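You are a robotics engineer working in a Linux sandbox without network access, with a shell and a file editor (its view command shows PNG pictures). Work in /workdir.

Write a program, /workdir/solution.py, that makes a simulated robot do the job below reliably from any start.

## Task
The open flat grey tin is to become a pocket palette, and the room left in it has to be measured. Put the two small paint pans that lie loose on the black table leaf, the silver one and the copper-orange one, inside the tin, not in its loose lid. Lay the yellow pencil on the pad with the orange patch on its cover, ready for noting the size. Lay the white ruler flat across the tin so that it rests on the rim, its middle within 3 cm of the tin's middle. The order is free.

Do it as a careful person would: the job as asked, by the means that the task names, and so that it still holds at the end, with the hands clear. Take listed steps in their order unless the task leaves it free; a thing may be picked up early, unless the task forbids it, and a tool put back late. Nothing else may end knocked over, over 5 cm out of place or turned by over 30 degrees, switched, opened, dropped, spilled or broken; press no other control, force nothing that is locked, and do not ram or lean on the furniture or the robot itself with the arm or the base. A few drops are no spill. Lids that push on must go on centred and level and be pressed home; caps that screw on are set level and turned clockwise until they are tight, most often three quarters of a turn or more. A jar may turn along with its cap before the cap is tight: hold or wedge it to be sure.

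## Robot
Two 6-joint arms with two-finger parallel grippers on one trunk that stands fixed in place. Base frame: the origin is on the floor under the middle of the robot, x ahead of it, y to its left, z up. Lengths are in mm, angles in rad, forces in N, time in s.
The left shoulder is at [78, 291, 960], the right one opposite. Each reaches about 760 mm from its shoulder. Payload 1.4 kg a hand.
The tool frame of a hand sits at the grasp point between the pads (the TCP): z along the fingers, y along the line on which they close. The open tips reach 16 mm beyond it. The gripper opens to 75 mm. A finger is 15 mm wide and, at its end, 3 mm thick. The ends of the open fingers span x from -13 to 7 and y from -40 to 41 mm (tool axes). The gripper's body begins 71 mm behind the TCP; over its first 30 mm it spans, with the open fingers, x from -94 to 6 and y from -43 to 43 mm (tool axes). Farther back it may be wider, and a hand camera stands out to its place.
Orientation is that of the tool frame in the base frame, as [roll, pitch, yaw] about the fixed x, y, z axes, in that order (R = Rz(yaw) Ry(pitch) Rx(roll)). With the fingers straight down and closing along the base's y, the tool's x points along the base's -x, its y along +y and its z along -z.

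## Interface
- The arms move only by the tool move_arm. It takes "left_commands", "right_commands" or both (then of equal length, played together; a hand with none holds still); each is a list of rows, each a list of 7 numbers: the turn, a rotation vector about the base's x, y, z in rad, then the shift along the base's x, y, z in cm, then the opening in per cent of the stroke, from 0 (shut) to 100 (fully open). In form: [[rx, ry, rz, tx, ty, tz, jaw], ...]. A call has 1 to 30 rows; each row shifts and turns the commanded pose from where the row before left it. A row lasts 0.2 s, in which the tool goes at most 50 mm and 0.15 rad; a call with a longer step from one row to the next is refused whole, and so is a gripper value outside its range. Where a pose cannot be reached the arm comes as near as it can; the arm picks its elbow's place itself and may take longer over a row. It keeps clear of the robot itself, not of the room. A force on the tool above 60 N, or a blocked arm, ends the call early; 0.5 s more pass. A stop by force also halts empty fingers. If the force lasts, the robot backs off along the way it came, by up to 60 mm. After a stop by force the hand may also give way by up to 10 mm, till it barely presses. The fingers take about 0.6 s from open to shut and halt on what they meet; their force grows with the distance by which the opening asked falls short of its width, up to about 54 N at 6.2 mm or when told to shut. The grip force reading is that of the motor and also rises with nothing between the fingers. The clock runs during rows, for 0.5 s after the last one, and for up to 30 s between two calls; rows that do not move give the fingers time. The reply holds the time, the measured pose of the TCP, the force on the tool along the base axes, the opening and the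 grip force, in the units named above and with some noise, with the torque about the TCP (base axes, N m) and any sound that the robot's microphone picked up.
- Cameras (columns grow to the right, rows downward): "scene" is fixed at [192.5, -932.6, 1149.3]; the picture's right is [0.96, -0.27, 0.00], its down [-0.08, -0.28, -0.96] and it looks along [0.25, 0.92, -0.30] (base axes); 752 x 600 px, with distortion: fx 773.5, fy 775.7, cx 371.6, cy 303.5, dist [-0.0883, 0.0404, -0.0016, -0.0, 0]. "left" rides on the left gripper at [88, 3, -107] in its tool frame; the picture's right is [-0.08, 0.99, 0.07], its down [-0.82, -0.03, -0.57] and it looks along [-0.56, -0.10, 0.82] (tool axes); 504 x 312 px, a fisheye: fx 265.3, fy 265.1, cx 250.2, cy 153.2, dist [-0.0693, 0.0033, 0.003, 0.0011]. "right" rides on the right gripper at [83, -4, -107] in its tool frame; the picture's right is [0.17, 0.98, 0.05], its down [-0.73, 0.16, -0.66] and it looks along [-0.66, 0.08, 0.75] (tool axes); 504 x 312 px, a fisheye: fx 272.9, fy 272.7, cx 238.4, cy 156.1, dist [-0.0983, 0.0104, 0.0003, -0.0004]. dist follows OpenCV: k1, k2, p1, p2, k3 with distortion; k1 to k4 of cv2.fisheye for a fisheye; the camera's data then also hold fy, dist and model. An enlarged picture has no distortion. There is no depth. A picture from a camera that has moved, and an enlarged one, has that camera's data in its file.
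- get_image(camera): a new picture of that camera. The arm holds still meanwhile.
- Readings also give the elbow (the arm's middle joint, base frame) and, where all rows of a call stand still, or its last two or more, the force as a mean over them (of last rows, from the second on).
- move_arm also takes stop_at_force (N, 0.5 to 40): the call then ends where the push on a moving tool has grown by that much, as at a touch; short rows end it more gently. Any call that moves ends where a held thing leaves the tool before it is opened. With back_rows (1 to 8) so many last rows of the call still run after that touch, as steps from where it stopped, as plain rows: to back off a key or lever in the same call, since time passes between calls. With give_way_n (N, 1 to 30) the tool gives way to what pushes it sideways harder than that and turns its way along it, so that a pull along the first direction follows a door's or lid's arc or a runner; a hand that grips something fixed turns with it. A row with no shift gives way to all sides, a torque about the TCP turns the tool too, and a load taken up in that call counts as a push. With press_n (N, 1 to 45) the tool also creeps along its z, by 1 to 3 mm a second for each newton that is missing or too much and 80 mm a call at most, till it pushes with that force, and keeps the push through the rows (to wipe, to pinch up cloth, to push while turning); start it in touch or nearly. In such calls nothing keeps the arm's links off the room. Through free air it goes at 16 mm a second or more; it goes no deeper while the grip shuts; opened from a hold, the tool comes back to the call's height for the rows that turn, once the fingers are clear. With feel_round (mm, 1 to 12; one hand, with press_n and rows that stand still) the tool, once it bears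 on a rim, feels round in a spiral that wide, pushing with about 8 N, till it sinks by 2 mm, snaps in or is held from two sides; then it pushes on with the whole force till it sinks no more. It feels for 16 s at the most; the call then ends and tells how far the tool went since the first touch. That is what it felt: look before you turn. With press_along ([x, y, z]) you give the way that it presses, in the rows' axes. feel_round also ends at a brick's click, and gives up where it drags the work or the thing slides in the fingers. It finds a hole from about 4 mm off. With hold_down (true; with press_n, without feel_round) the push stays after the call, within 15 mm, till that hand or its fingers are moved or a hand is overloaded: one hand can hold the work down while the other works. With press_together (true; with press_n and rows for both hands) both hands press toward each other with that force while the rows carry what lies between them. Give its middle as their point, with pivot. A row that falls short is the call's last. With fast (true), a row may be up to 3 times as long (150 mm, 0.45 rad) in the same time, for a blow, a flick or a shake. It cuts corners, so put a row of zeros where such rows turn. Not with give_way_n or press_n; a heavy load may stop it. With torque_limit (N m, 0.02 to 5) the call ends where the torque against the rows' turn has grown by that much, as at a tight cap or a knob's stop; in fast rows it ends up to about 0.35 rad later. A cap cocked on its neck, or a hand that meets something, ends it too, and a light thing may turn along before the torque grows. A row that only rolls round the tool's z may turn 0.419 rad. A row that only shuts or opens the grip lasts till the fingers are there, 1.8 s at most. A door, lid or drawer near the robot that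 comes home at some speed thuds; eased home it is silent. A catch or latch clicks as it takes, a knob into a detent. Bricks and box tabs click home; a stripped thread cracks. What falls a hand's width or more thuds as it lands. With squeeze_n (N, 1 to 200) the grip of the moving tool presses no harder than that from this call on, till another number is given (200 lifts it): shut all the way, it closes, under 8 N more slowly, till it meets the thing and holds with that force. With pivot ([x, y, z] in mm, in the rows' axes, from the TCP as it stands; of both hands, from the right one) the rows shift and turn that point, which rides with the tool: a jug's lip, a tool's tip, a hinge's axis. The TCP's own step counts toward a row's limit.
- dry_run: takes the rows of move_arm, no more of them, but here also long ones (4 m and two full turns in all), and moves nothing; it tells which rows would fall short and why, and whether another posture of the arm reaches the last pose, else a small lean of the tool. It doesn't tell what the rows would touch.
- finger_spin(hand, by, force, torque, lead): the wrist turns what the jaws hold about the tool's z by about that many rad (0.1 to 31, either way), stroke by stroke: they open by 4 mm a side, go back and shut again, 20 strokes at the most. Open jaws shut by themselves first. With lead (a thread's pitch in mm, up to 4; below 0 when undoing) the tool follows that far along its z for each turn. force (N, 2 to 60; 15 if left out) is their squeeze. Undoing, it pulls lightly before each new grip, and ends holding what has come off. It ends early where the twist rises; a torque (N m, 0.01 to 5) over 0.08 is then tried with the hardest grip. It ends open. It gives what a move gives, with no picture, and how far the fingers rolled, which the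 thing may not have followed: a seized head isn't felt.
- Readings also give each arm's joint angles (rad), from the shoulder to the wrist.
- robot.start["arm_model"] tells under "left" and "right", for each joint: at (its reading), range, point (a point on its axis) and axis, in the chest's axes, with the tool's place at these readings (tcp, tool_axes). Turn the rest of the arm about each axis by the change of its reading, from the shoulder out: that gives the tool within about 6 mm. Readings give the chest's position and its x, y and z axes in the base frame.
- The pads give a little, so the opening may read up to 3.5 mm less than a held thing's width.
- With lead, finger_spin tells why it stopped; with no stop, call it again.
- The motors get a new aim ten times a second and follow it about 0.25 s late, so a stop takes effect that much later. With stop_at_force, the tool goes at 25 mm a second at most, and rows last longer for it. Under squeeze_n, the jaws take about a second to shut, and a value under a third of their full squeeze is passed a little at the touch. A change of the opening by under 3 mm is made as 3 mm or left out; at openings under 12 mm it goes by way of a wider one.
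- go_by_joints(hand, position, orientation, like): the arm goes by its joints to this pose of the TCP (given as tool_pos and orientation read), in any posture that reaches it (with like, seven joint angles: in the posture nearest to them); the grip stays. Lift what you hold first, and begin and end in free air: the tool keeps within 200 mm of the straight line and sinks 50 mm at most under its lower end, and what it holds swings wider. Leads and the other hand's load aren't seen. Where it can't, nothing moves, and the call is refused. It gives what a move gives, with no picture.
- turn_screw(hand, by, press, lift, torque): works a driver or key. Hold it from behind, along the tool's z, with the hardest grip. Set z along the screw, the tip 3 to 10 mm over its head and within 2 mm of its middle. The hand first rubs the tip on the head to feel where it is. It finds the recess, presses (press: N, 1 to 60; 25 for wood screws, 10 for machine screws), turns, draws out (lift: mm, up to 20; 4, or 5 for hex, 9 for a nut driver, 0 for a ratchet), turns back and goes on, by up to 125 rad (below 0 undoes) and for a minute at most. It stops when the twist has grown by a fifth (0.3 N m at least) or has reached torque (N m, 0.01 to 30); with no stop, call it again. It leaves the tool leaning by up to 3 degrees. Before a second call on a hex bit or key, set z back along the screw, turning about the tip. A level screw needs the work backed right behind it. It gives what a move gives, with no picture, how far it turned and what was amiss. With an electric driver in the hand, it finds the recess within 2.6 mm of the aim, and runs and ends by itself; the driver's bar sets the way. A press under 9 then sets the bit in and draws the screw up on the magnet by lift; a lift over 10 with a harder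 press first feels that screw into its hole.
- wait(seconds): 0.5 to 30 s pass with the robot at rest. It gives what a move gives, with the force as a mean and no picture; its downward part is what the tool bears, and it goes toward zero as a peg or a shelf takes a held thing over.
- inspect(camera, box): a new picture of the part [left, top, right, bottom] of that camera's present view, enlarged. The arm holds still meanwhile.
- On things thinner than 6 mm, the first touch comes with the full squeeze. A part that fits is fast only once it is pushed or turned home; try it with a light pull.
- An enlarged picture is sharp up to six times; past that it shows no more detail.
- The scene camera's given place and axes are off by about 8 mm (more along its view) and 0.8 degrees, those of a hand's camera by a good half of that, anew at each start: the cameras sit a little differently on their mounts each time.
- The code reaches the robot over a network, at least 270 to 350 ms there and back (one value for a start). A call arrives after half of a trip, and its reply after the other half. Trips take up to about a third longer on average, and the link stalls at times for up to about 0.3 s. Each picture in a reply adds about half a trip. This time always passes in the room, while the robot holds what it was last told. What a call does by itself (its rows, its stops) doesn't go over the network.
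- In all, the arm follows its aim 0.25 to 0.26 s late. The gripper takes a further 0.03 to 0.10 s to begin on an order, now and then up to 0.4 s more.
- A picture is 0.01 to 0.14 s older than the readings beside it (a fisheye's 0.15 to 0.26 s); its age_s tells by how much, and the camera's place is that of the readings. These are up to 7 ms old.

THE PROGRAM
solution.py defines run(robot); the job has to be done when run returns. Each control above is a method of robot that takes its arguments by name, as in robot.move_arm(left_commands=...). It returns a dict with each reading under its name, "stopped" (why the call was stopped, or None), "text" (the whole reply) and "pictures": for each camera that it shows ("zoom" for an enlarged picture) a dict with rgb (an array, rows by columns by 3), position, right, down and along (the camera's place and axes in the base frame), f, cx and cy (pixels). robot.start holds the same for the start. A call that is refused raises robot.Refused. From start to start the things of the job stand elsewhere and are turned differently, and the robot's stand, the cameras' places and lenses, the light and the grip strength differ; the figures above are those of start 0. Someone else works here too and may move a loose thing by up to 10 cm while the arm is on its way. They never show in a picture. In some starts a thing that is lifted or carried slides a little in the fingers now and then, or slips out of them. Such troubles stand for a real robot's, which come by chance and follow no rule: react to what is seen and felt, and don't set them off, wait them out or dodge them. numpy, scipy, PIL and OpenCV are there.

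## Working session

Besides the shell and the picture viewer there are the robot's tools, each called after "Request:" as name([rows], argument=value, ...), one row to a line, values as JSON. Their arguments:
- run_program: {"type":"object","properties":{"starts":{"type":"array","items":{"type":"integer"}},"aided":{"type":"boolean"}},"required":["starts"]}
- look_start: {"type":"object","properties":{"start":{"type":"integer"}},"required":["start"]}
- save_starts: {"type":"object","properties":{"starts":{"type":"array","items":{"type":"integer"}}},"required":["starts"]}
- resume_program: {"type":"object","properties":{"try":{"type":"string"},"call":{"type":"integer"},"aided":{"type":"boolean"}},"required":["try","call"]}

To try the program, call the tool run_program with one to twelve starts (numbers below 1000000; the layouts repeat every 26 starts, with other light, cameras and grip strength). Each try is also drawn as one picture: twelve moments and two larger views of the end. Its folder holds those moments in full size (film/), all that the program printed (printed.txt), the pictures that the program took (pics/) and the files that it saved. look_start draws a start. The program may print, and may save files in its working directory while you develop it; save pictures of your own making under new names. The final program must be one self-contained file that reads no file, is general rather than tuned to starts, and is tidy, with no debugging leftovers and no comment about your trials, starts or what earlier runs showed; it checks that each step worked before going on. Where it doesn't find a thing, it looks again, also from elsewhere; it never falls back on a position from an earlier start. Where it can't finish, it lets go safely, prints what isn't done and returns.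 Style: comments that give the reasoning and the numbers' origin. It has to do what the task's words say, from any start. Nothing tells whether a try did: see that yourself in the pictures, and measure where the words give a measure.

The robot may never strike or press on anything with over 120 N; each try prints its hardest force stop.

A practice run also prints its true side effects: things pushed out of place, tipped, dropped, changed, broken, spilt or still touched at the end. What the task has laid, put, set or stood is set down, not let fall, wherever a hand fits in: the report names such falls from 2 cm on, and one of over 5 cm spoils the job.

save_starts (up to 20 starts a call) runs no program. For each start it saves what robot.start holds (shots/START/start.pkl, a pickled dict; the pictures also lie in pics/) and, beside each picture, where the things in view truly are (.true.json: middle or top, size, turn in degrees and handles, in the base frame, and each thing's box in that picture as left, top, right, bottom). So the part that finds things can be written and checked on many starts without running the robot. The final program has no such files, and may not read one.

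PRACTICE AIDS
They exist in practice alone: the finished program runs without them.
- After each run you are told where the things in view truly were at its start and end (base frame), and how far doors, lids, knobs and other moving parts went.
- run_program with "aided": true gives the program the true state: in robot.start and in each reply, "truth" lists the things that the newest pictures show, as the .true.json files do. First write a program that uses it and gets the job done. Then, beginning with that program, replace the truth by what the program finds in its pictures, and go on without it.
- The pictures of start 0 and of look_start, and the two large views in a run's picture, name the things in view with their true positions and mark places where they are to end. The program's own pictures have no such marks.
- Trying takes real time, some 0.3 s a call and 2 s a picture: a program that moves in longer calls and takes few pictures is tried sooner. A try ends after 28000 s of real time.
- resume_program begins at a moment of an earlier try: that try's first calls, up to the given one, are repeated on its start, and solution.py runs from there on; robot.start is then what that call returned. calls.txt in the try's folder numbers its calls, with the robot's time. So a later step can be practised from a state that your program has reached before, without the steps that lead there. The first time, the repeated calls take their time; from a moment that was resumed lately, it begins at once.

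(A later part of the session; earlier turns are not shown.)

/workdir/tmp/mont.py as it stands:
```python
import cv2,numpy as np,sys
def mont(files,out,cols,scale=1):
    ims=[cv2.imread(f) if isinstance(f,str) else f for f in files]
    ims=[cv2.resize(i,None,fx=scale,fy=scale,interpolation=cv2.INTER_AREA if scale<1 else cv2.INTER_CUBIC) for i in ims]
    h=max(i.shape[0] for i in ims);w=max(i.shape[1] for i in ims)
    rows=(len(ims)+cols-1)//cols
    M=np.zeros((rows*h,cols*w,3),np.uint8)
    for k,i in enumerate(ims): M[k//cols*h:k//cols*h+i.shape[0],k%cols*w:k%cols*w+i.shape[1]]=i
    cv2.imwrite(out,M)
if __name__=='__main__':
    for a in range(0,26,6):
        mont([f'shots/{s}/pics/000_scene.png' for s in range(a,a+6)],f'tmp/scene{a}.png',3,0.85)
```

View /workdir/tmp/scene0.png

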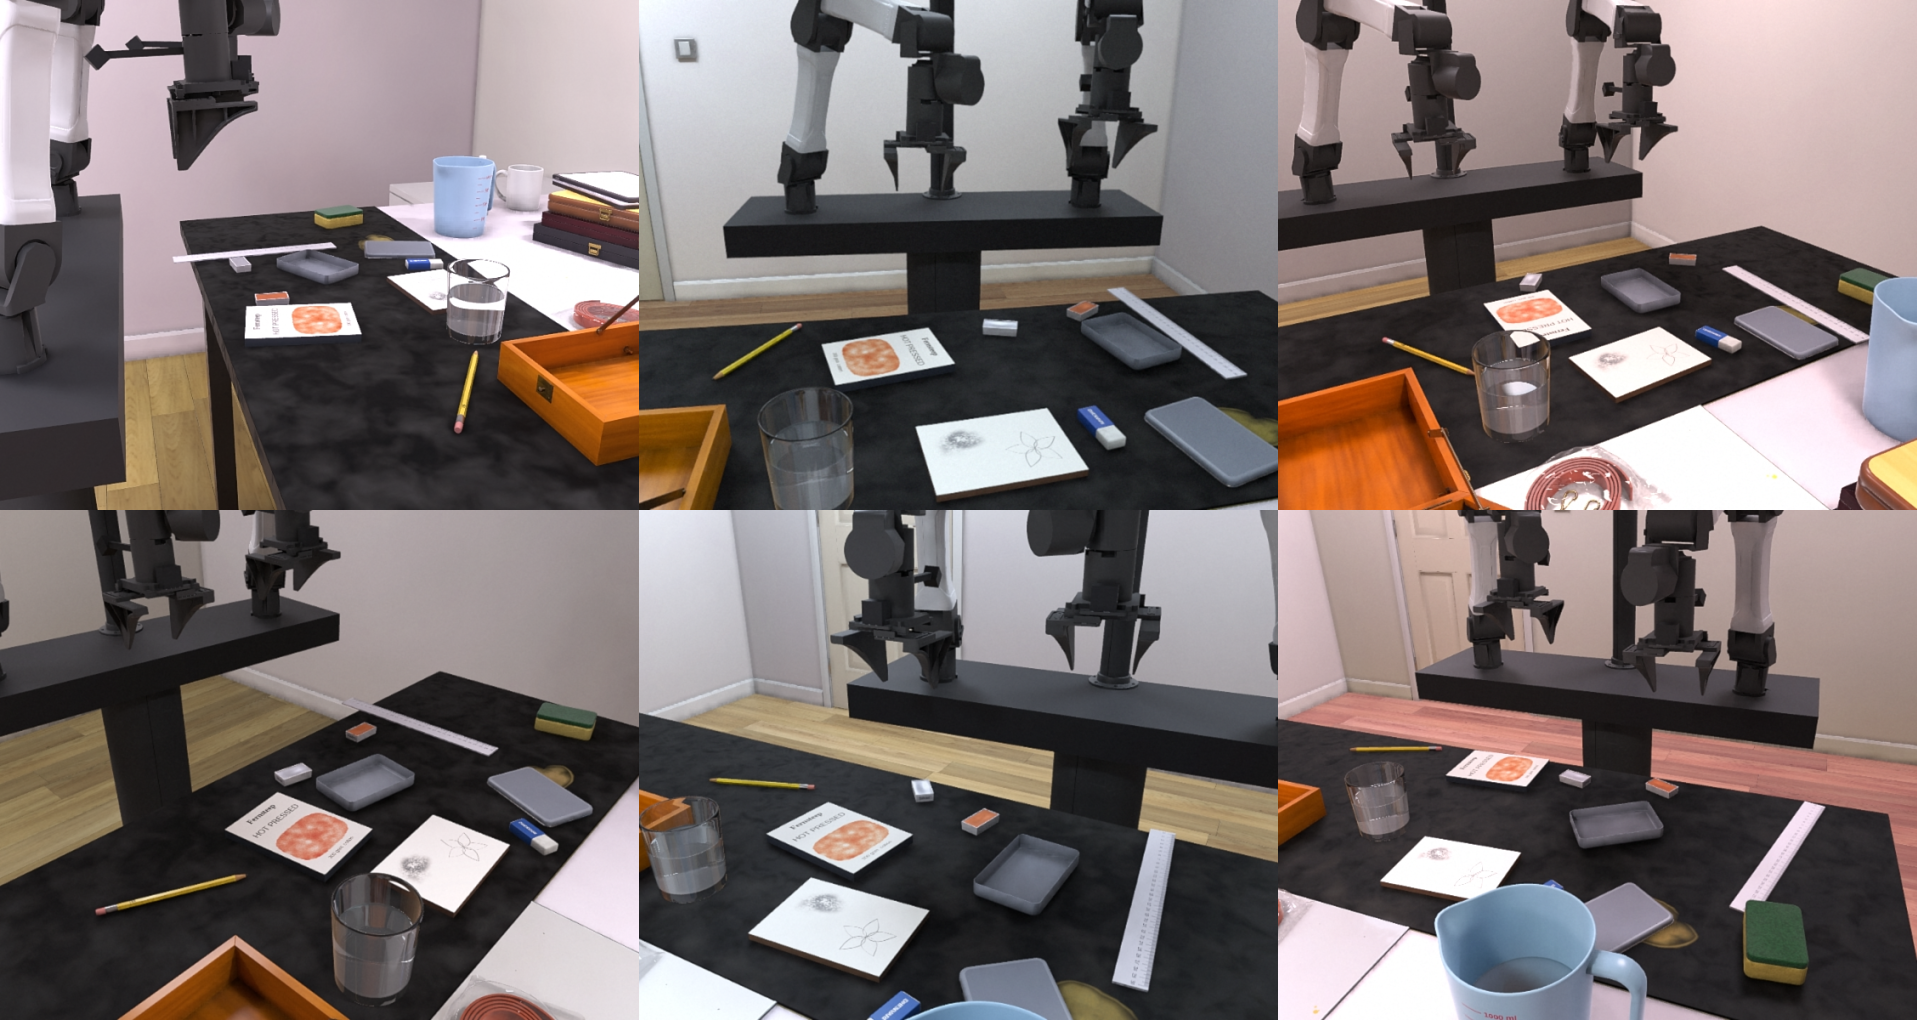

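View /workdir/tmp/scene6.png

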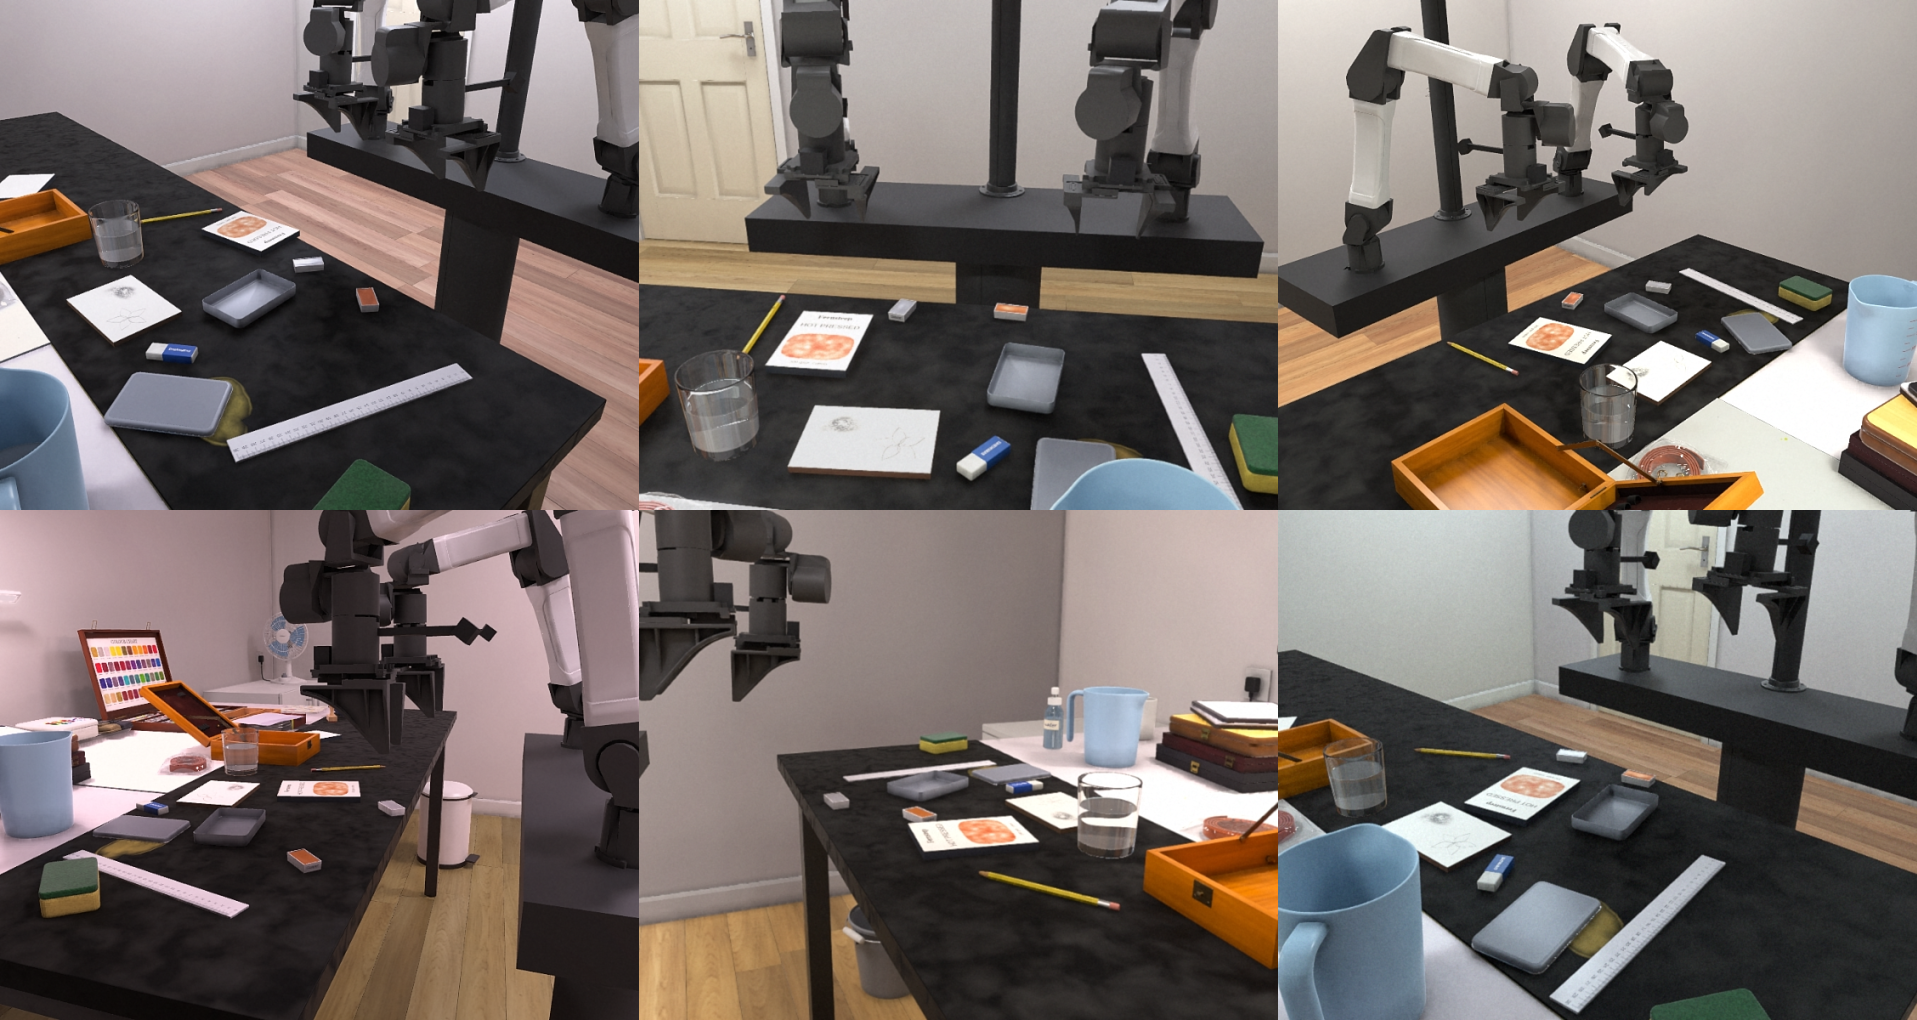

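View /workdir/tmp/scene12.png

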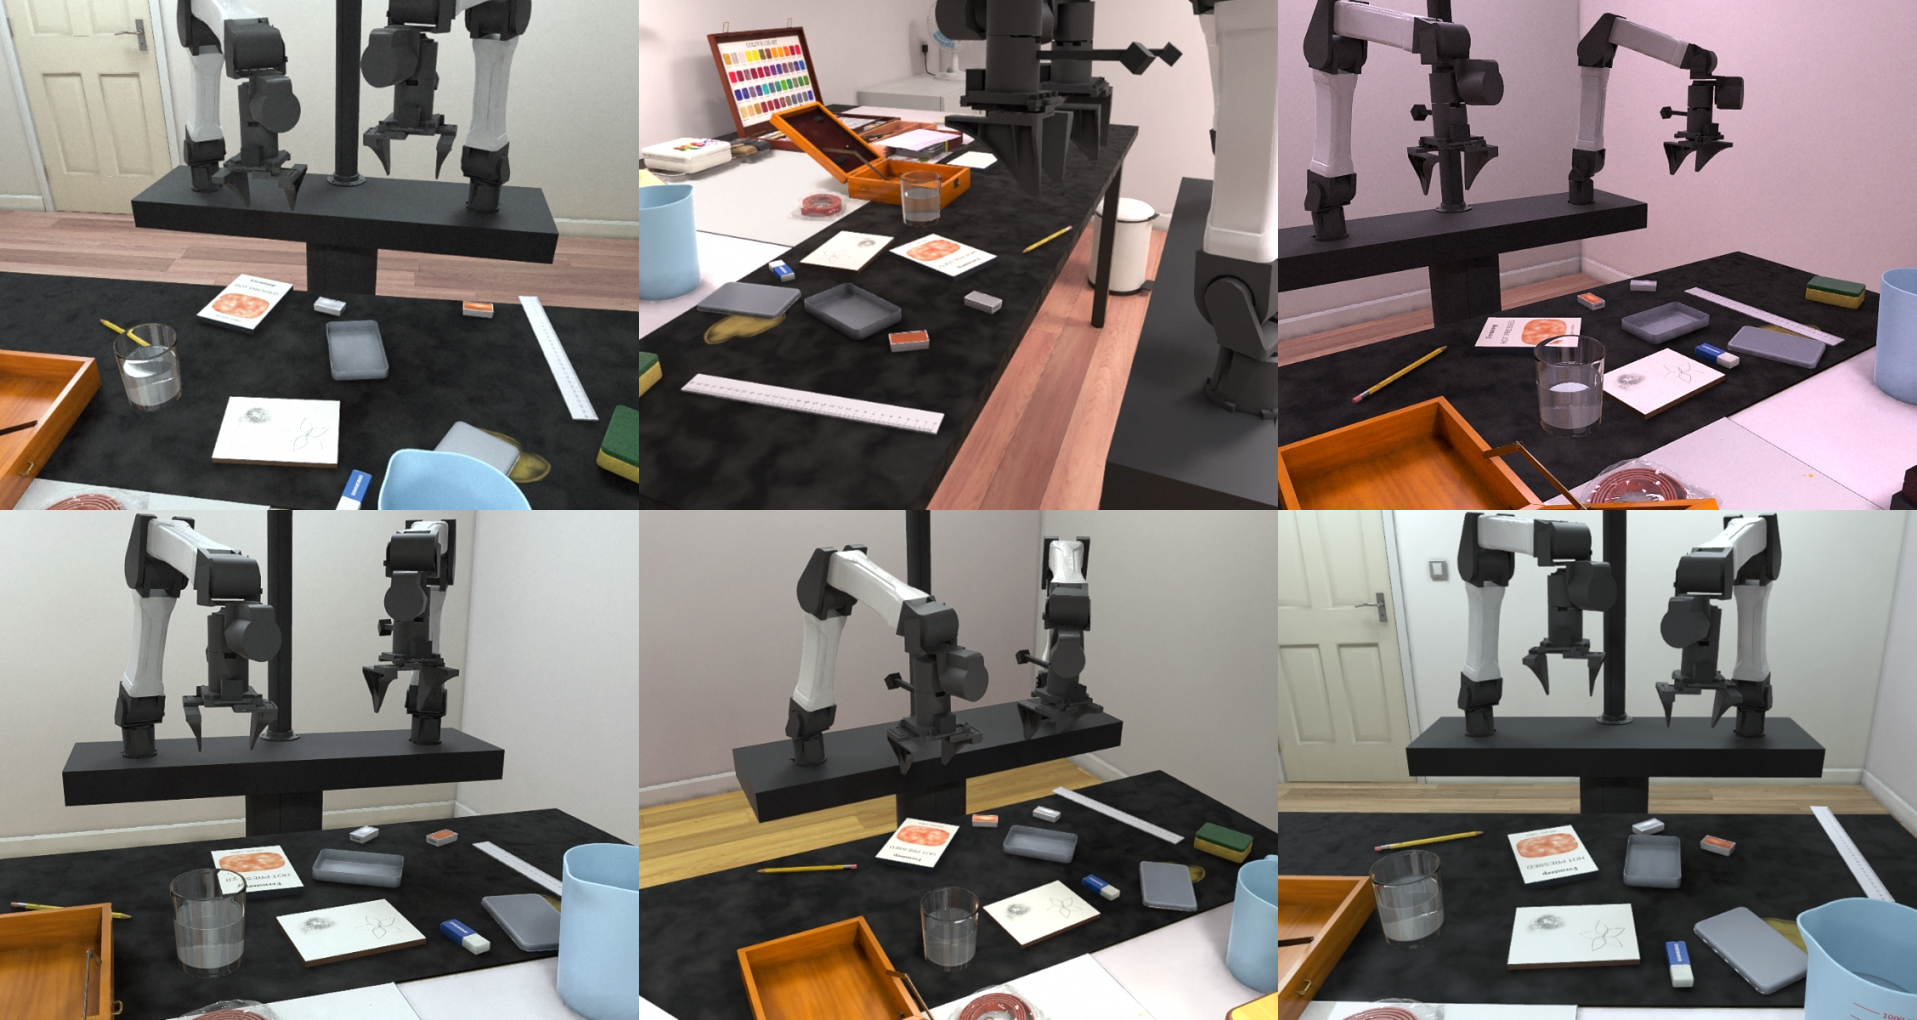

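View /workdir/tmp/scene18.png

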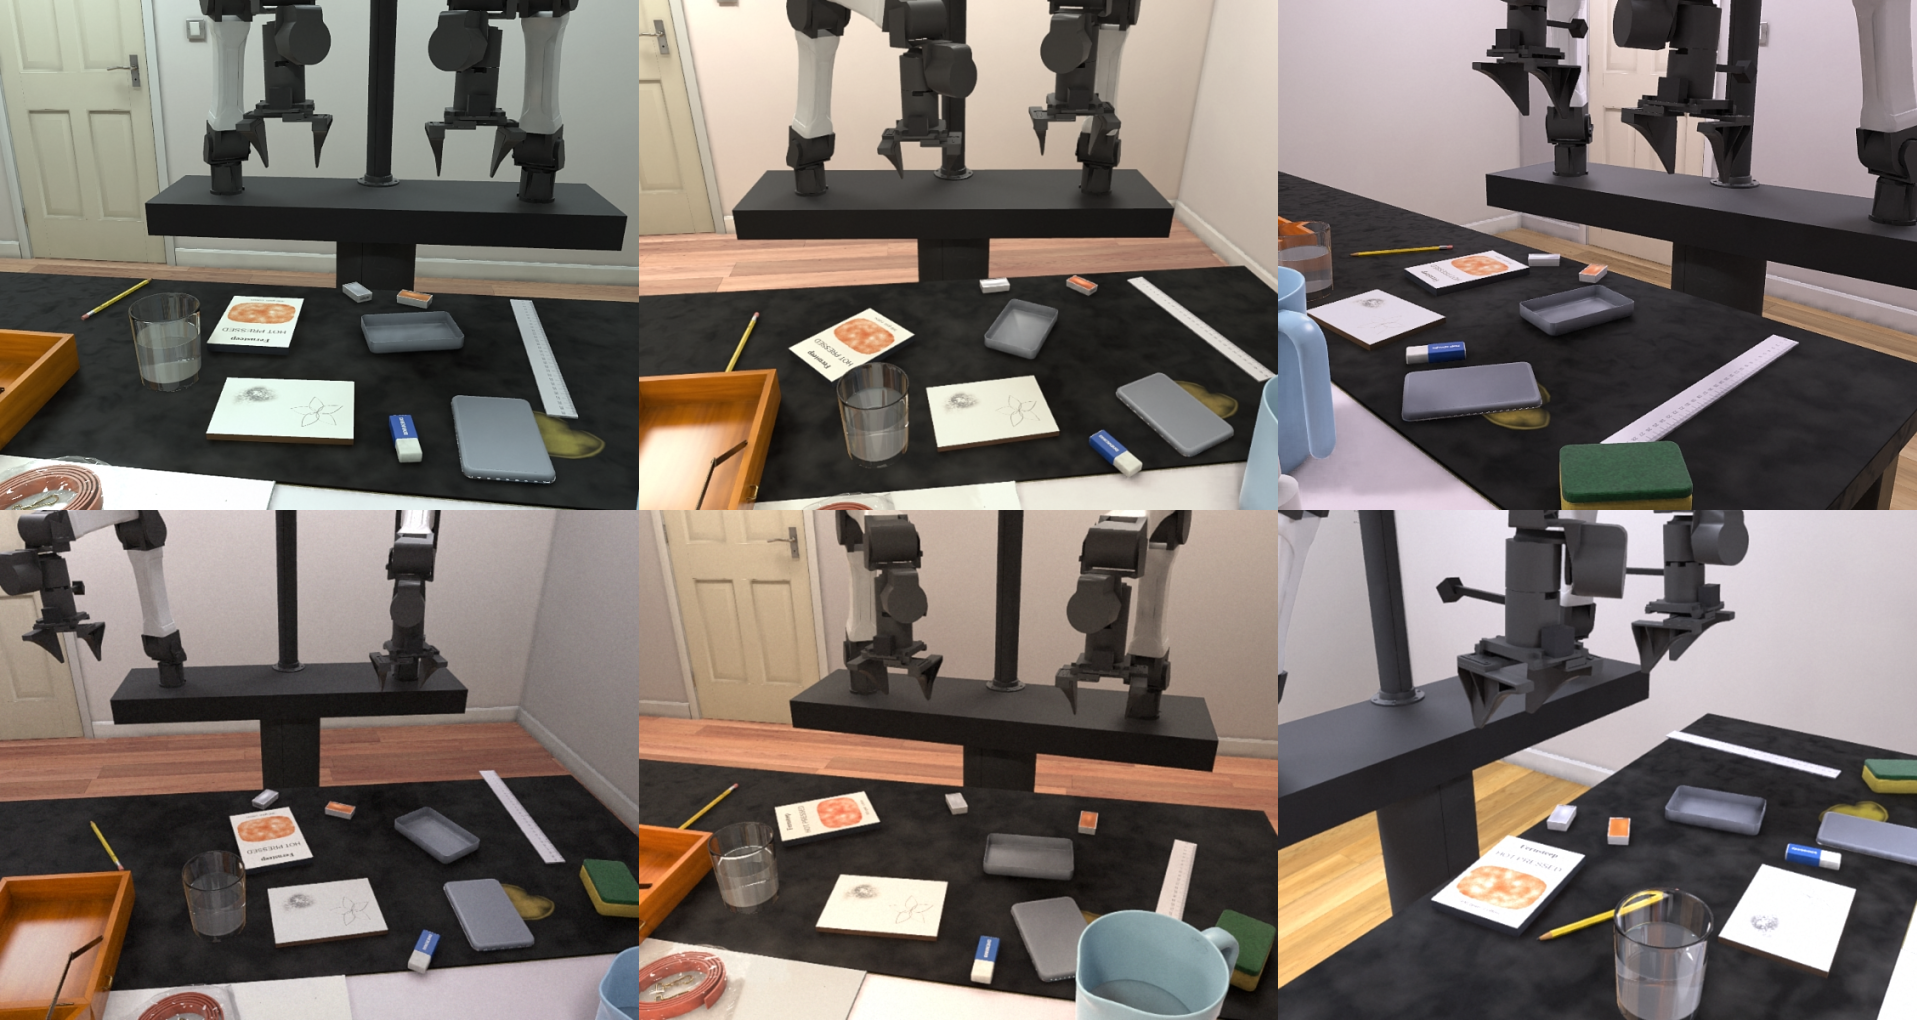

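```bash
cd /workdir; python3 -c "
import sys; sys.path.insert(0,'tmp')
from mont import mont
mont([f'shots/{s}/pics/000_{c}.png' for s in (7,16,23) for c in ('left','right')],'tmp/h.png',2,1.6)
import pickle,numpy as np,json
from scipy.spatial.transform import Rotation as R
np.set_printoptions(precision=2,suppress=True,linewidth=200)
for s in range(0,40,3):
    d=pickle.load(open(f'shots/{s}/start.pkl','rb'))
    for h in ('left','right'):
        Rt=R.from_euler('xyz',d[h+'_orientation']).as_matrix();p=d['pictures'][h]
        print(s,h[0],Rt.T@(p['position']-d[h+'_tool_pos']),Rt.T@p['along'],Rt.T@p['right'],p['f'],p['rgb'].shape,p['model'],d['chest position'],d['pictures']['scene']['f'])
for s in range(0,26,3):
    for t in json.load(open(f'shots/{s}/pics/000_scene.true.json'))['things']:
        if 'pocket' in t['name']:
            c=np.array(t['corners']);print(s,np.linalg.norm(c[0]-c[1]).round(),np.linalg.norm(c[2]-c[1]).round(),t['top_z']-c[0,2],end=' | ')
seen=set()
for s in range(40):
  for c in ('scene','left','right'):
    for t in json.load(open(f'shots/{s}/pics/000_{c}.true.json'))['things']:
        k=(t['name'],str(t.get('size')))
        if k not in seen and t['name']!='pencil': seen.add(k)
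print(sorted(seen))
"
```

```text
0 l [  88.1     2.83 -106.44] [-0.56 -0.1   0.82] [-0.08  0.99  0.07] 265.3 (312, 504, 3) fisheye [-0.1, -0.1, 960.0] 773.5
0 r [  83.32   -4.   -106.72] [-0.66  0.08  0.75] [0.17 0.98 0.05] 272.9 (312, 504, 3) fisheye [-0.1, -0.1, 960.0] 773.5
3 l [  85.52   12.86 -105.41] [-0.63 -0.07  0.78] [-0.05  1.    0.04] 286.0 (312, 504, 3) fisheye [-0.1, -0.0, 960.0] 709.7
3 r [  84.6    -3.47 -104.24] [-0.58  0.01  0.81] [-0.01  1.   -0.02] 256.1 (312, 504, 3) fisheye [-0.1, -0.0, 960.0] 709.7
6 l [  85.67   11.76 -104.38] [-0.64 -0.02  0.77] [-0.07  1.   -0.04] 278.2 (312, 504, 3) fisheye [-0.0, 0.2, 959.9] 648.7
6 r [  87.89  -10.02 -104.87] [-0.55  0.    0.84] [0.06 1.   0.04] 276.0 (312, 504, 3) fisheye [-0.0, 0.2, 959.9] 648.7
9 l [  77.18    3.54 -102.99] [-0.63 -0.06  0.77] [-0.05  1.    0.04] 277.2 (312, 504, 3) fisheye [-0.0, 0.1, 960.0] 651.9
9 r [  84.12   -4.01 -102.25] [-0.66  0.04  0.75] [0.07 1.   0.01] 272.8 (312, 504, 3) fisheye [-0.0, 0.1, 960.0] 651.9
12 l [  80.68   10.67 -107.88] [-0.57 -0.07  0.82] [-0.06  1.    0.04] 287.4 (312, 504, 3) fisheye [0.2, -0.2, 960.0] 644.2
12 r [  77.42   -5.98 -100.6 ] [-0.65  0.06  0.76] [0.16 0.99 0.06] 285.7 (312, 504, 3) fisheye [0.2, -0.2, 960.0] 644.2
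15 l [  86.53   14.25 -105.11] [-0.55 -0.05  0.83] [-0.06  1.    0.02] 266.4 (312, 504, 3) fisheye [0.1, 0.1, 959.9] 752.6
15 r [  78.3    -8.28 -104.49] [-0.63  0.01  0.78] [0.12 0.99 0.08] 293.0 (312, 504, 3) fisheye [0.1, 0.1, 959.9] 752.6
18 l [  78.31   12.65 -102.94] [-0.56 -0.    0.83] [-0.09  0.99 -0.06] 259.7 (312, 504, 3) fisheye [0.1, 0.0, 960.1] 706.4
18 r [  83.99  -11.38 -101.08] [-0.56  0.03  0.83] [0.06 1.   0.01] 271.2 (312, 504, 3) fisheye [0.1, 0.0, 960.1] 706.4
21 l [  82.71   13.23 -101.58] [-0.64 -0.13  0.75] [-0.09  0.99  0.09] 273.1 (312, 504, 3) fisheye [-0.1, 0.1, 959.9] 629.1
21 r [  79.99  -10.74 -103.19] [-0.62  0.05  0.78] [0.08 1.   0.  ] 281.8 (312, 504, 3) fisheye [-0.1, 0.1, 959.9] 629.1
24 l [  82.64   11.1  -107.27] [-0.64 -0.05  0.77] [-0.07  1.    0.  ] 283.1 (312, 504, 3) fisheye [0.1, -0.0, 960.0] 781.2
24 r [  82.9    -7.46 -103.1 ] [-0.58  0.02  0.82] [0.16 0.98 0.08] 285.2 (312, 504, 3) fisheye [0.1, -0.0, 960.0] 781.2
27 l [  82.42    3.28 -101.69] [-0.59 -0.11  0.8 ] [-0.07  0.99  0.08] 273.6 (312, 504, 3) fisheye [-0.1, -0.1, 960.0] 669.3
27 r [  81.32  -13.66 -104.95] [-0.64  0.13  0.76] [ 0.12  0.99 -0.06] 269.5 (312, 504, 3) fisheye [-0.1, -0.1, 960.0] 669.3
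30 l [  86.61    6.34 -104.99] [-0.58 -0.05  0.81] [-0.13  0.99 -0.03] 295.1 (312, 504, 3) fisheye [-0.1, 0.1, 960.2] 759.2
30 r [  78.69  -13.04 -104.33] [-0.65  0.07  0.76] [0.17 0.98 0.06] 276.0 (312, 504, 3) fisheye [-0.1, 0.1, 960.2] 759.2
33 l [  85.33    3.89 -104.78] [-0.63 -0.03  0.77] [-0.06  1.   -0.  ] 278.5 (312, 504, 3) fisheye [-0.0, -0.1, 960.0] 704.4
33 r [  79.58  -13.32 -106.75] [-0.62  0.05  0.78] [ 0.06  1.   -0.01] 279.1 (312, 504, 3) fisheye [-0.0, -0.1, 960.0] 704.4
36 l [  80.34    7.94 -105.94] [-0.57 -0.01  0.82] [-0.15  0.98 -0.1 ] 281.8 (312, 504, 3) fisheye [-0.0, 0.2, 960.0] 773.5
36 r [  88.18  -14.25 -107.15] [-0.67  0.01  0.74] [0.03 1.   0.02] 257.9 (312, 504, 3) fisheye [-0.0, 0.2, 960.0] 773.5
39 l [  77.37    3.76 -101.73] [-0.57 -0.02  0.82] [0.01 1.   0.02] 265.3 (312, 504, 3) fisheye [0.0, 0.0, 959.9] 715.2
39 r [  81.52   -3.43 -101.66] [-0.56  0.1   0.82] [ 0.11  0.99 -0.05] 285.0 (312, 504, 3) fisheye [0.0, 0.0, 959.9] 715.2
0 149.0 106.0 12.0 | 3 106.0 149.0 11.0 | 6 149.0 106.0 11.0 | 9 107.0 149.0 11.0 | 12 149.0 106.0 11.0 | 15 149.0 105.0 11.0 | 18 106.0 149.0 11.0 | 21 105.0 149.0 11.0 | 24 149.0 106.0 11.0 | [('eraser', '[62.0, 22.0, 12.0]'), ('grey flat tin', '[74.0, 117.0]'), ('grey flat tin', '[80.0, 123.0, 17.0]'), ('grey flat tin lid', '[84.0, 127.0, 8.0]'), ('hot pressed pocket pad', 'None'), ('lid stay', 'None'), ('metallic copper paint pan', '[26.0, 48.0, 12.0]'), ('metallic silver paint pan', '[26.0, 48.0, 12.0]'), ('pencil drawing block', '[148.0, 105.0, 8.0]'), ('sponge', 'None'), ('water glass', '[80.0, 78.0, 92.0]'), ('watercolour painting block', '[148.0, 105.0, 12.0]'), ('white ruler', '[300.0, 32.0, 3.0]'), ('wooden sketch box', '[196.0, 226.0, 47.0]')]
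```

View /workdir/tmp/h.png

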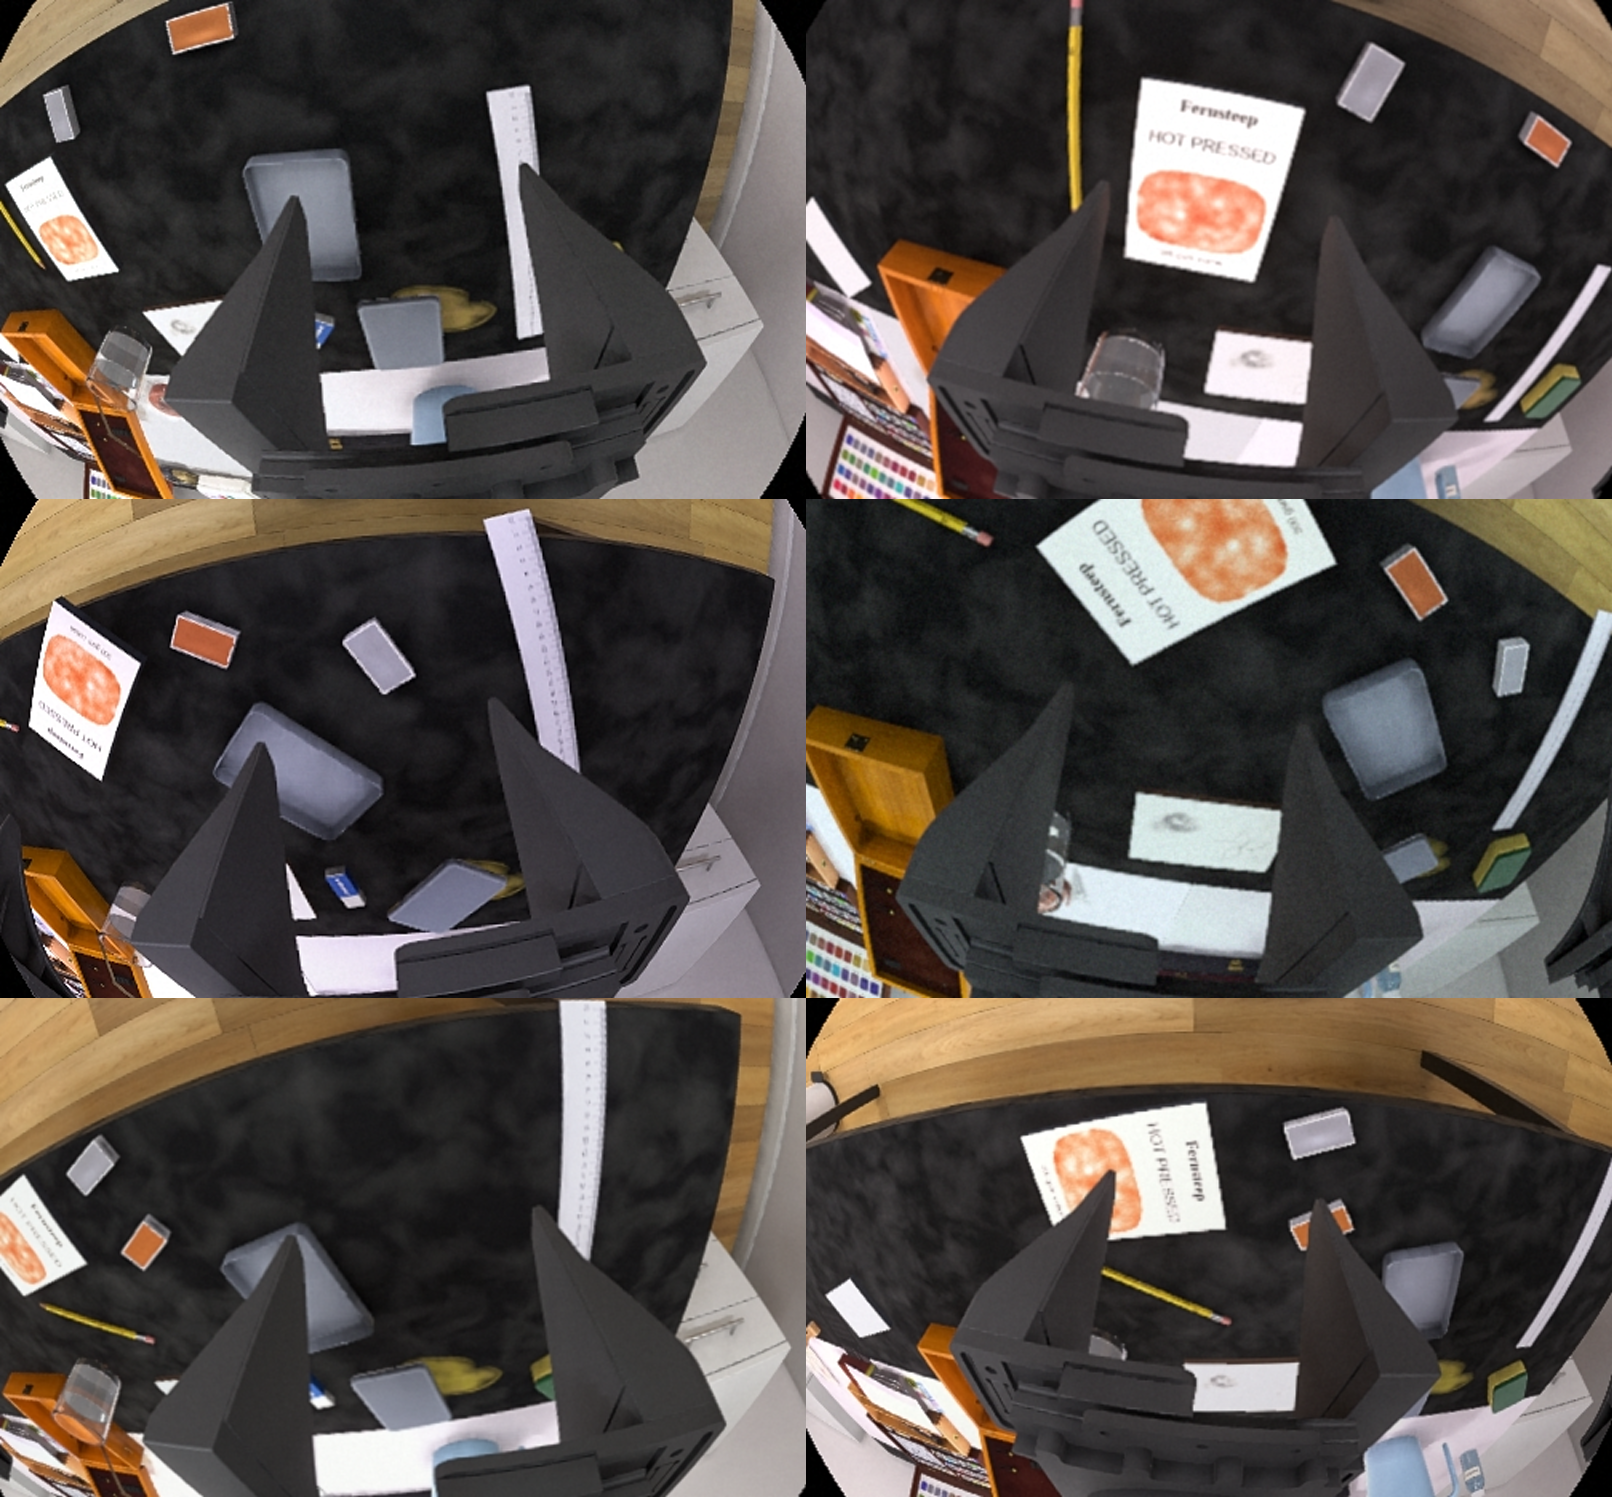

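```bash
cd /workdir; cat > solution.py <<'E'
import numpy as np, pickle, time
from scipy.spatial.transform import Rotation as Rot
LOG=[]
def run(robot):
    def call(n,**k):
        t=time.time(); r=getattr(robot,n)(**k); LOG.append((n,k,r))
        print(n,round(time.time()-t,1),r.get('time_s'),r.get('left_tool_pos'),r.get('left_orientation'),r.get('left_wrist_force'),r.get('left_grip_width'),r.get('left_grip_force'),r['stopped'],list(r['pictures']))
        return r
    print([k for k in dir(robot) if not k.startswith('_')])
    r=call('move_arm',left_commands=[[0,0,0,2,3,-2,100]]*5)
    print(r['text'],list(r))
    r=call('wait',seconds=1)
    print(r['text'])
    r=call('get_image',camera='left'); print(r['text'],list(r))
    r=call('inspect',camera='left',box=[130,60,370,210]); print(r['text'],{k:(v if k!='rgb' else v.shape) for k,v in r['pictures']['zoom'].items()})
    r=call('inspect',camera='scene',box=[180,230,560,420]); print(r['text'],{k:(v if k!='rgb' else v.shape) for k,v in r['pictures']['zoom'].items()})
    r=call('move_arm',left_commands=[[0,0,0,0,0,-2,60]]*5)
    r=call('move_arm',left_commands=[[0,0,0,0,0,-.2,60]]*25,stop_at_force=5)
    print(r['text'])
    for i in range(4): call('move_arm',left_commands=[[0,0,0,0,0,-.2,60]])
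    for i in range(6): call('move_arm',left_commands=[[0,0,0,0,0,.3,60]])
    r=call('move_arm',left_commands=[[0,0,0,0,0,2,0]]*5)
    r=call('go_by_joints',hand='left',position=[400,100,900],orientation=[3.1416,0,3.1416])
    print(r['text'])
    r=call('get_image',camera='left')
    pickle.dump((robot.start,LOG),open('log.pkl','wb'))
E
```

```text
(no output)
```

Request:
run_program(starts=[0], aided=true)

```text
start 0: the program ran to its end; ended at 25 s after 20 calls; force stops 0; side effects: ruler lies in pencil tin, not on its rim; picture: runs/003_start0/film.png
truly, at the start (base frame, mm): metallic silver paint pan middle [357.0, 134.0, 786.0], turned -174.0 degrees; grey flat tin top [479.0, 79.0, 783.0], turned 29.0 degrees; metallic copper paint pan middle [376.0, -38.0, 786.0], turned 85.0 degrees; pencil middle [533.0, -350.0, 784.0], turned 56.0 degrees; hot pressed pocket pad middle [396.0, -134.0, 786.0]; white ruler middle [399.0, 206.0, 782.0], turned 1.0 degrees; grey flat tin middle [479.0, 79.0, 789.0], turned 29.0 degrees; grey flat tin lid middle [654.0, 143.0, 784.0], turned -109.0 degrees; sponge middle [605.0, 358.0, 795.0]; water glass middle [612.0, -217.0, 826.0], turned -101.0 degrees; pencil drawing block middle [632.0, -68.0, 784.0], turned -85.0 degrees
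truly, at the end (base frame, mm): metallic silver paint pan middle [357.0, 134.0, 786.0], turned -174.0 degrees; grey flat tin top [479.0, 79.0, 783.0], turned 29.0 degrees; metallic copper paint pan middle [376.0, -38.0, 786.0], turned 85.0 degrees; pencil middle [533.0, -350.0, 784.0], turned 56.0 degrees; hot pressed pocket pad middle [396.0, -134.0, 786.0]; white ruler middle [399.0, 206.0, 782.0], turned 1.0 degrees; grey flat tin middle [479.0, 79.0, 789.0], turned 29.0 degrees; grey flat tin lid middle [654.0, 143.0, 784.0], turned -109.0 degrees; eraser middle [661.0, 47.0, 786.0], turned -14.0 degrees; pencil drawing block middle [632.0, -68.0, 784.0], turned -85.0 degrees; sponge middle [605.0, 358.0, 795.0]; water glass middle [612.0, -217.0, 826.0], turned -101.0 degrees
n: [-3.138, -0.014, -3.138]
right_wrist_force: [0.3, 0.2, 0.0]
right_ft_torque: [-0.03, 0.01, -0.03]
right_grip_width: 75.1
right_grip_force: 0.0
right_joint angles: [0.723, 0.208, 0.0, 1.445, 1.501, 1.566, 0.717]
right_elbow: [116.2, -251.1, 1218.1]
left joints allow a turn about the tool's z of: [2.094, -2.094]
chest position: [-0.1, -0.1, 960.0]
chest axes: [[1.0, 0.0, 0.0], [0.0, 1.0, 0.0], [0.0, 0.0, 1.0]]
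stopped in row 21 (left hand): the force on the tool changed by as much as was asked; the commanded pose now lies on the row's line, as far along as the tool got
move_arm 1.1 12.5 [398.7, 305.5, 795.7] [3.14, 0.014, -3.14] [-0.1, 0.9, 1.1] 45.1 0.0 None []
move_arm 0.7 13.5 [398.8, 305.3, 795.6] [3.14, 0.014, -3.14] [0.6, 0.6, 1.8] 45.1 0.0 None []
move_arm 0.7 14.5 [398.8, 305.1, 795.4] [3.14, 0.014, 3.142] [-2.0, 0.4, 3.7] 45.1 0.5 None []
move_arm 0.7 15.5 [398.8, 305.4, 795.3] [3.14, 0.014, -3.14] [-0.2, -0.5, 4.4] 45.1 0.0 None []
move_arm 0.7 16.4 [398.8, 305.6, 795.5] [3.14, 0.014, -3.14] [-1.0, -0.6, 3.5] 45.1 0.2 None []
move_arm 0.8 17.4 [398.7, 305.1, 795.8] [3.14, 0.014, -3.14] [1.4, 0.0, 1.5] 45.1 0.1 None []
move_arm 1.2 18.4 [398.5, 305.7, 795.9] [3.14, 0.012, -3.14] [1.0, -0.2, 0.4] 45.1 0.0 None []
move_arm 0.7 19.4 [398.2, 305.2, 796.2] [3.14, 0.01, -3.14] [1.0, 0.9, -0.8] 45.1 0.2 None []
move_arm 0.8 20.4 [396.3, 305.4, 796.9] [3.14, 0.003, -3.14] [4.1, 0.3, -2.1] 45.1 0.0 None []
move_arm 0.7 21.4 [394.1, 304.8, 798.9] [3.14, -0.005, -3.141] [1.4, 0.7, -3.6] 45.1 0.0 None []
move_arm 1.3 23.1 [395.1, 305.4, 898.1] [3.14, -0.003, -3.138] [-0.7, 0.0, -2.7] 0.0 33.7 None []
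go_by_joints 1.5 24.4 [398.7, 98.3, 902.0] [-3.136, 0.005, 3.131] [-6.0, 2.7, -0.8] 0.0 33.6 None []
time_s: 24.4
left_tool_pos: [398.7, 98.3, 902.0]
left_orientation: [-3.136, 0.005, 3.131]
left_wrist_force: [-6.0, 2.7, -0.8]
left_ft_torque: [-0.11, 0.0, -0.09]
left_grip_width: 0.0
left_grip_force: 33.6
left_joint angles: [0.485, 0.653, 0.0, 1.265, 1.216, 1.569, 0.475]
left_elbow: [219.2, 216.0, 1170.0]
right_tool_pos: [255.7, -87.8, 1018.4]
right_orientation: [-3.138, -0.014, -3.138]
right_wrist_force: [1.9, 0.8, 0.0]
right_ft_torque: [0.0, 0.0, 0.0]
right_grip_width: 75.1
right_grip_force: 0.0
right_joint angles: [0.721, 0.208, 0.0, 1.445, 1.501, 1.566, 0.717]
right_elbow: [116.2, -251.1, 1218.1]
chest position: [-0.1, -0.1, 960.0]
chest axes: [[1.0, -0.0001, 0.0], [0.0001, 1.0, 0.0], [0.0, 0.0, 1.0]]
get_image 0.9 None None None None None None None ['left']
```

```bash
cd /workdir; ls runs/003_start0 runs/003_start0/pics; grep -v -E '^(right_|chest|left_)' runs/003_start0/printed.txt | head -30 | cut -c1-900; cat runs/003_start0/calls.txt | head -5
```

```text
runs/003_start0:
calls.txt
film
film.png
log.pkl
pics
printed.txt
solution.py

runs/003_start0/pics:
000_left.json
000_left.png
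000_right.json
000_right.png
000_scene.json
000_scene.png
003_left.json
003_left.png
004_zoom.json
004_zoom.png
005_zoom.json
005_zoom.png
024_left.json
024_left.png
['Refused', 'start']
move_arm 1.3 1.7 [391.8, 305.3, 926.4] [3.141, 0.0, -3.14] [-7.5, -0.3, -2.1] 75.1 0.0 None []
time_s: 1.7
left joints allow a turn about the tool's z of: [2.094, -2.094]
wait 1.1 3.5 [392.1, 305.3, 926.5] [3.141, 0.002, -3.138] [-4.6, -0.6, -1.5] 75.1 0.0 None []
time_s: 3.5
get_image 0.8 None None None None None None None ['left']
taken ['stopped', 'text', 'taken', 'truth', 'pictures']
inspect 0.8 None None None None None None None ['zoom']
1.81 times; it has an f, cx and cy of its own {'position': array([ 303.9,  308. , 1033.2]), 'right': array([ 0.0804,  0.9947, -0.0646]), 'down': array([ 0.822 , -0.0295,  0.5688]), 'along': array([ 0.5639, -0.0989, -0.8199]), 'f': 480.4, 'cx': 252.3, 'cy': 292.2, 'age_s': 0.202, 'rgb': (504, 504, 3)}
inspect 0.9 None None None None None None None ['zoom']
1.96 times; it has an f, cx and cy of its own {'position': array([ 192.5, -932.6, 1149.3]), 'right': array([ 0.9641, -0.2655,  0.    ]), 'down': array([-0.0785, -0.2849, -0.9554]), 'along': array([ 0.2537,  0.9211, -0.2955]), 'f': 1518.7, 'cx': 379.1, 'cy': 256.7, 'age_s': 0.048, 'rgb': (599, 752, 3)}
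move_arm 1.4 6.5 [397.1, 305.3, 829.2] [-3.141, 0.01, -3.14] [0.6, 0.1, 2.5] 45.1 0.0 None []
move_arm 3.9 11.5 [397.4, 305.6, 796.0] [3.14, 0.009, -3.14] [-0.3, 0.0, -0.2] 45.1 0.0 stopped in row 21 (left hand): the force on the tool changed by as much as was asked; the commanded pose now lies on the row's line, as far along as the tool got []
time_s: 11.5
left joints allow a turn about the tool's z of: [2.094, -2.094]
stopped in row 21 (left hand): the force on the tool changed by as much as was asked; the commanded pose now lies on the row's line, as far along as the tool got
move_arm 1.1 12.5 [398.7, 305.5, 795.7] [3.14, 0.014, -3.14] [-0.1, 0.9, 1.1] 45.1 0.0 None []
move_arm 0.7 13.5 [398.8, 305.3, 795.6] [3.14, 0.014, -3.14] [0.6, 0.6, 1.8] 45.1 0.0 None []
move_arm 0.7 14.5 [398.8, 305.1, 795.4] [3.14, 0.014, 3.142] [-2.0, 0.4, 3.7] 45.1 0.5 None []
move_arm 0.7 15.5 [398.8, 305.4, 795.3] [3.14, 0.014, -3.14] [-0.2, -0.5, 4.4] 45.1 0.0 None []
move_arm 0.7 16.4 [398.8, 305.6, 795.5] [3.14, 0.014, -3.14] [-1.0, -0.6, 3.5] 45.1 0.2 None []
move_arm 0.8 17.4 [398.7, 305.1, 795.8] [3.14, 0.014, -3.14] [1.4, 0.0, 1.5] 45.1 0.1 None []
move_arm 1.2 18.4 [398.5, 305.7, 795.9] [3.14, 0.012, -3.14] [1.0, -0.2, 0.4] 45.1 0.0 None []
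move_arm 0.7 19.4 [398.2, 305.2, 796.2] [3.14, 0.01, -3.14] [1.0, 0.9, -0.8] 45.1 0.2 None []
move_arm 0.8 20.4 [396.3, 305.4, 796.9] [3.14, 0.003, -3.14] [4.1, 0.3, -2.1] 45.1 0.0 None []
move_arm 0.7 21.4 [394.1, 304.8, 798.9] [3.14, -0.005, -3.141] [1.4, 0.7, -3.6] 45.1 0.0 None []
move_arm 1.3 23.1 [395.1, 305.4, 898.1] [3.14, -0.003, -3.138] [-0.7, 0.0, -2.7] 0.0 33.7 None []
go_by_joints 1.5 24.4 [398.7, 98.3, 902.0] [-3.136, 0.005, 3.131] [-6.0, 2.7, -0.8] 0.0 33.6 None []
time_s: 24.4
1 1.7 s move_arm
2 3.5 s wait
3 3.7 s get_image
4 4.2 s inspect
5 4.6 s inspect
```

```bash
cd /workdir; python3 -c "
import sys; sys.path.insert(0,'tmp')
from mont import mont
import cv2
p='runs/003_start0/pics/'
mont([p+'004_zoom.png',p+'005_zoom.png',cv2.resize(cv2.imread(p+'003_left.png'),None,fx=1.49,fy=1.49),cv2.resize(cv2.imread(p+'024_left.png'),None,fx=1.49,fy=1.49)],'tmp/h.png',2,1)
import pickle
s,L=pickle.load(open('runs/003_start0/log.pkl','rb'))
print(list(L[0][2]));print(L[2][2]['taken'],L[2][2]['truth'][:2] if isinstance(L[2][2]['truth'],list) else L[2][2]['truth'])
"
```

```text
['stopped', 'text', 'time_s', 'left_tool_pos', 'left_orientation', 'left_wrist_force', 'left_ft_torque', 'left_grip_width', 'left_grip_force', 'left_joint angles', 'left_elbow', 'right_tool_pos', 'right_orientation', 'right_wrist_force', 'right_ft_torque', 'right_grip_width', 'right_grip_force', 'right_joint angles', 'right_elbow', "left joints allow a turn about the tool's z of", 'chest position', 'chest axes', 'truth', 'pictures']
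 [{'name': 'metallic silver paint pan', 'centre': [357.0, 134.0, 786.0], 'size': [26.0, 48.0, 12.0], 'yaw': -174.0, 'tilt': 0, 'foot_top_z': [780.0, 792.0]}, {'name': 'grey flat tin', 'top': [479.0, 79.0, 783.0], 'size': [74.0, 117.0], 'yaw': 29.0}]
```

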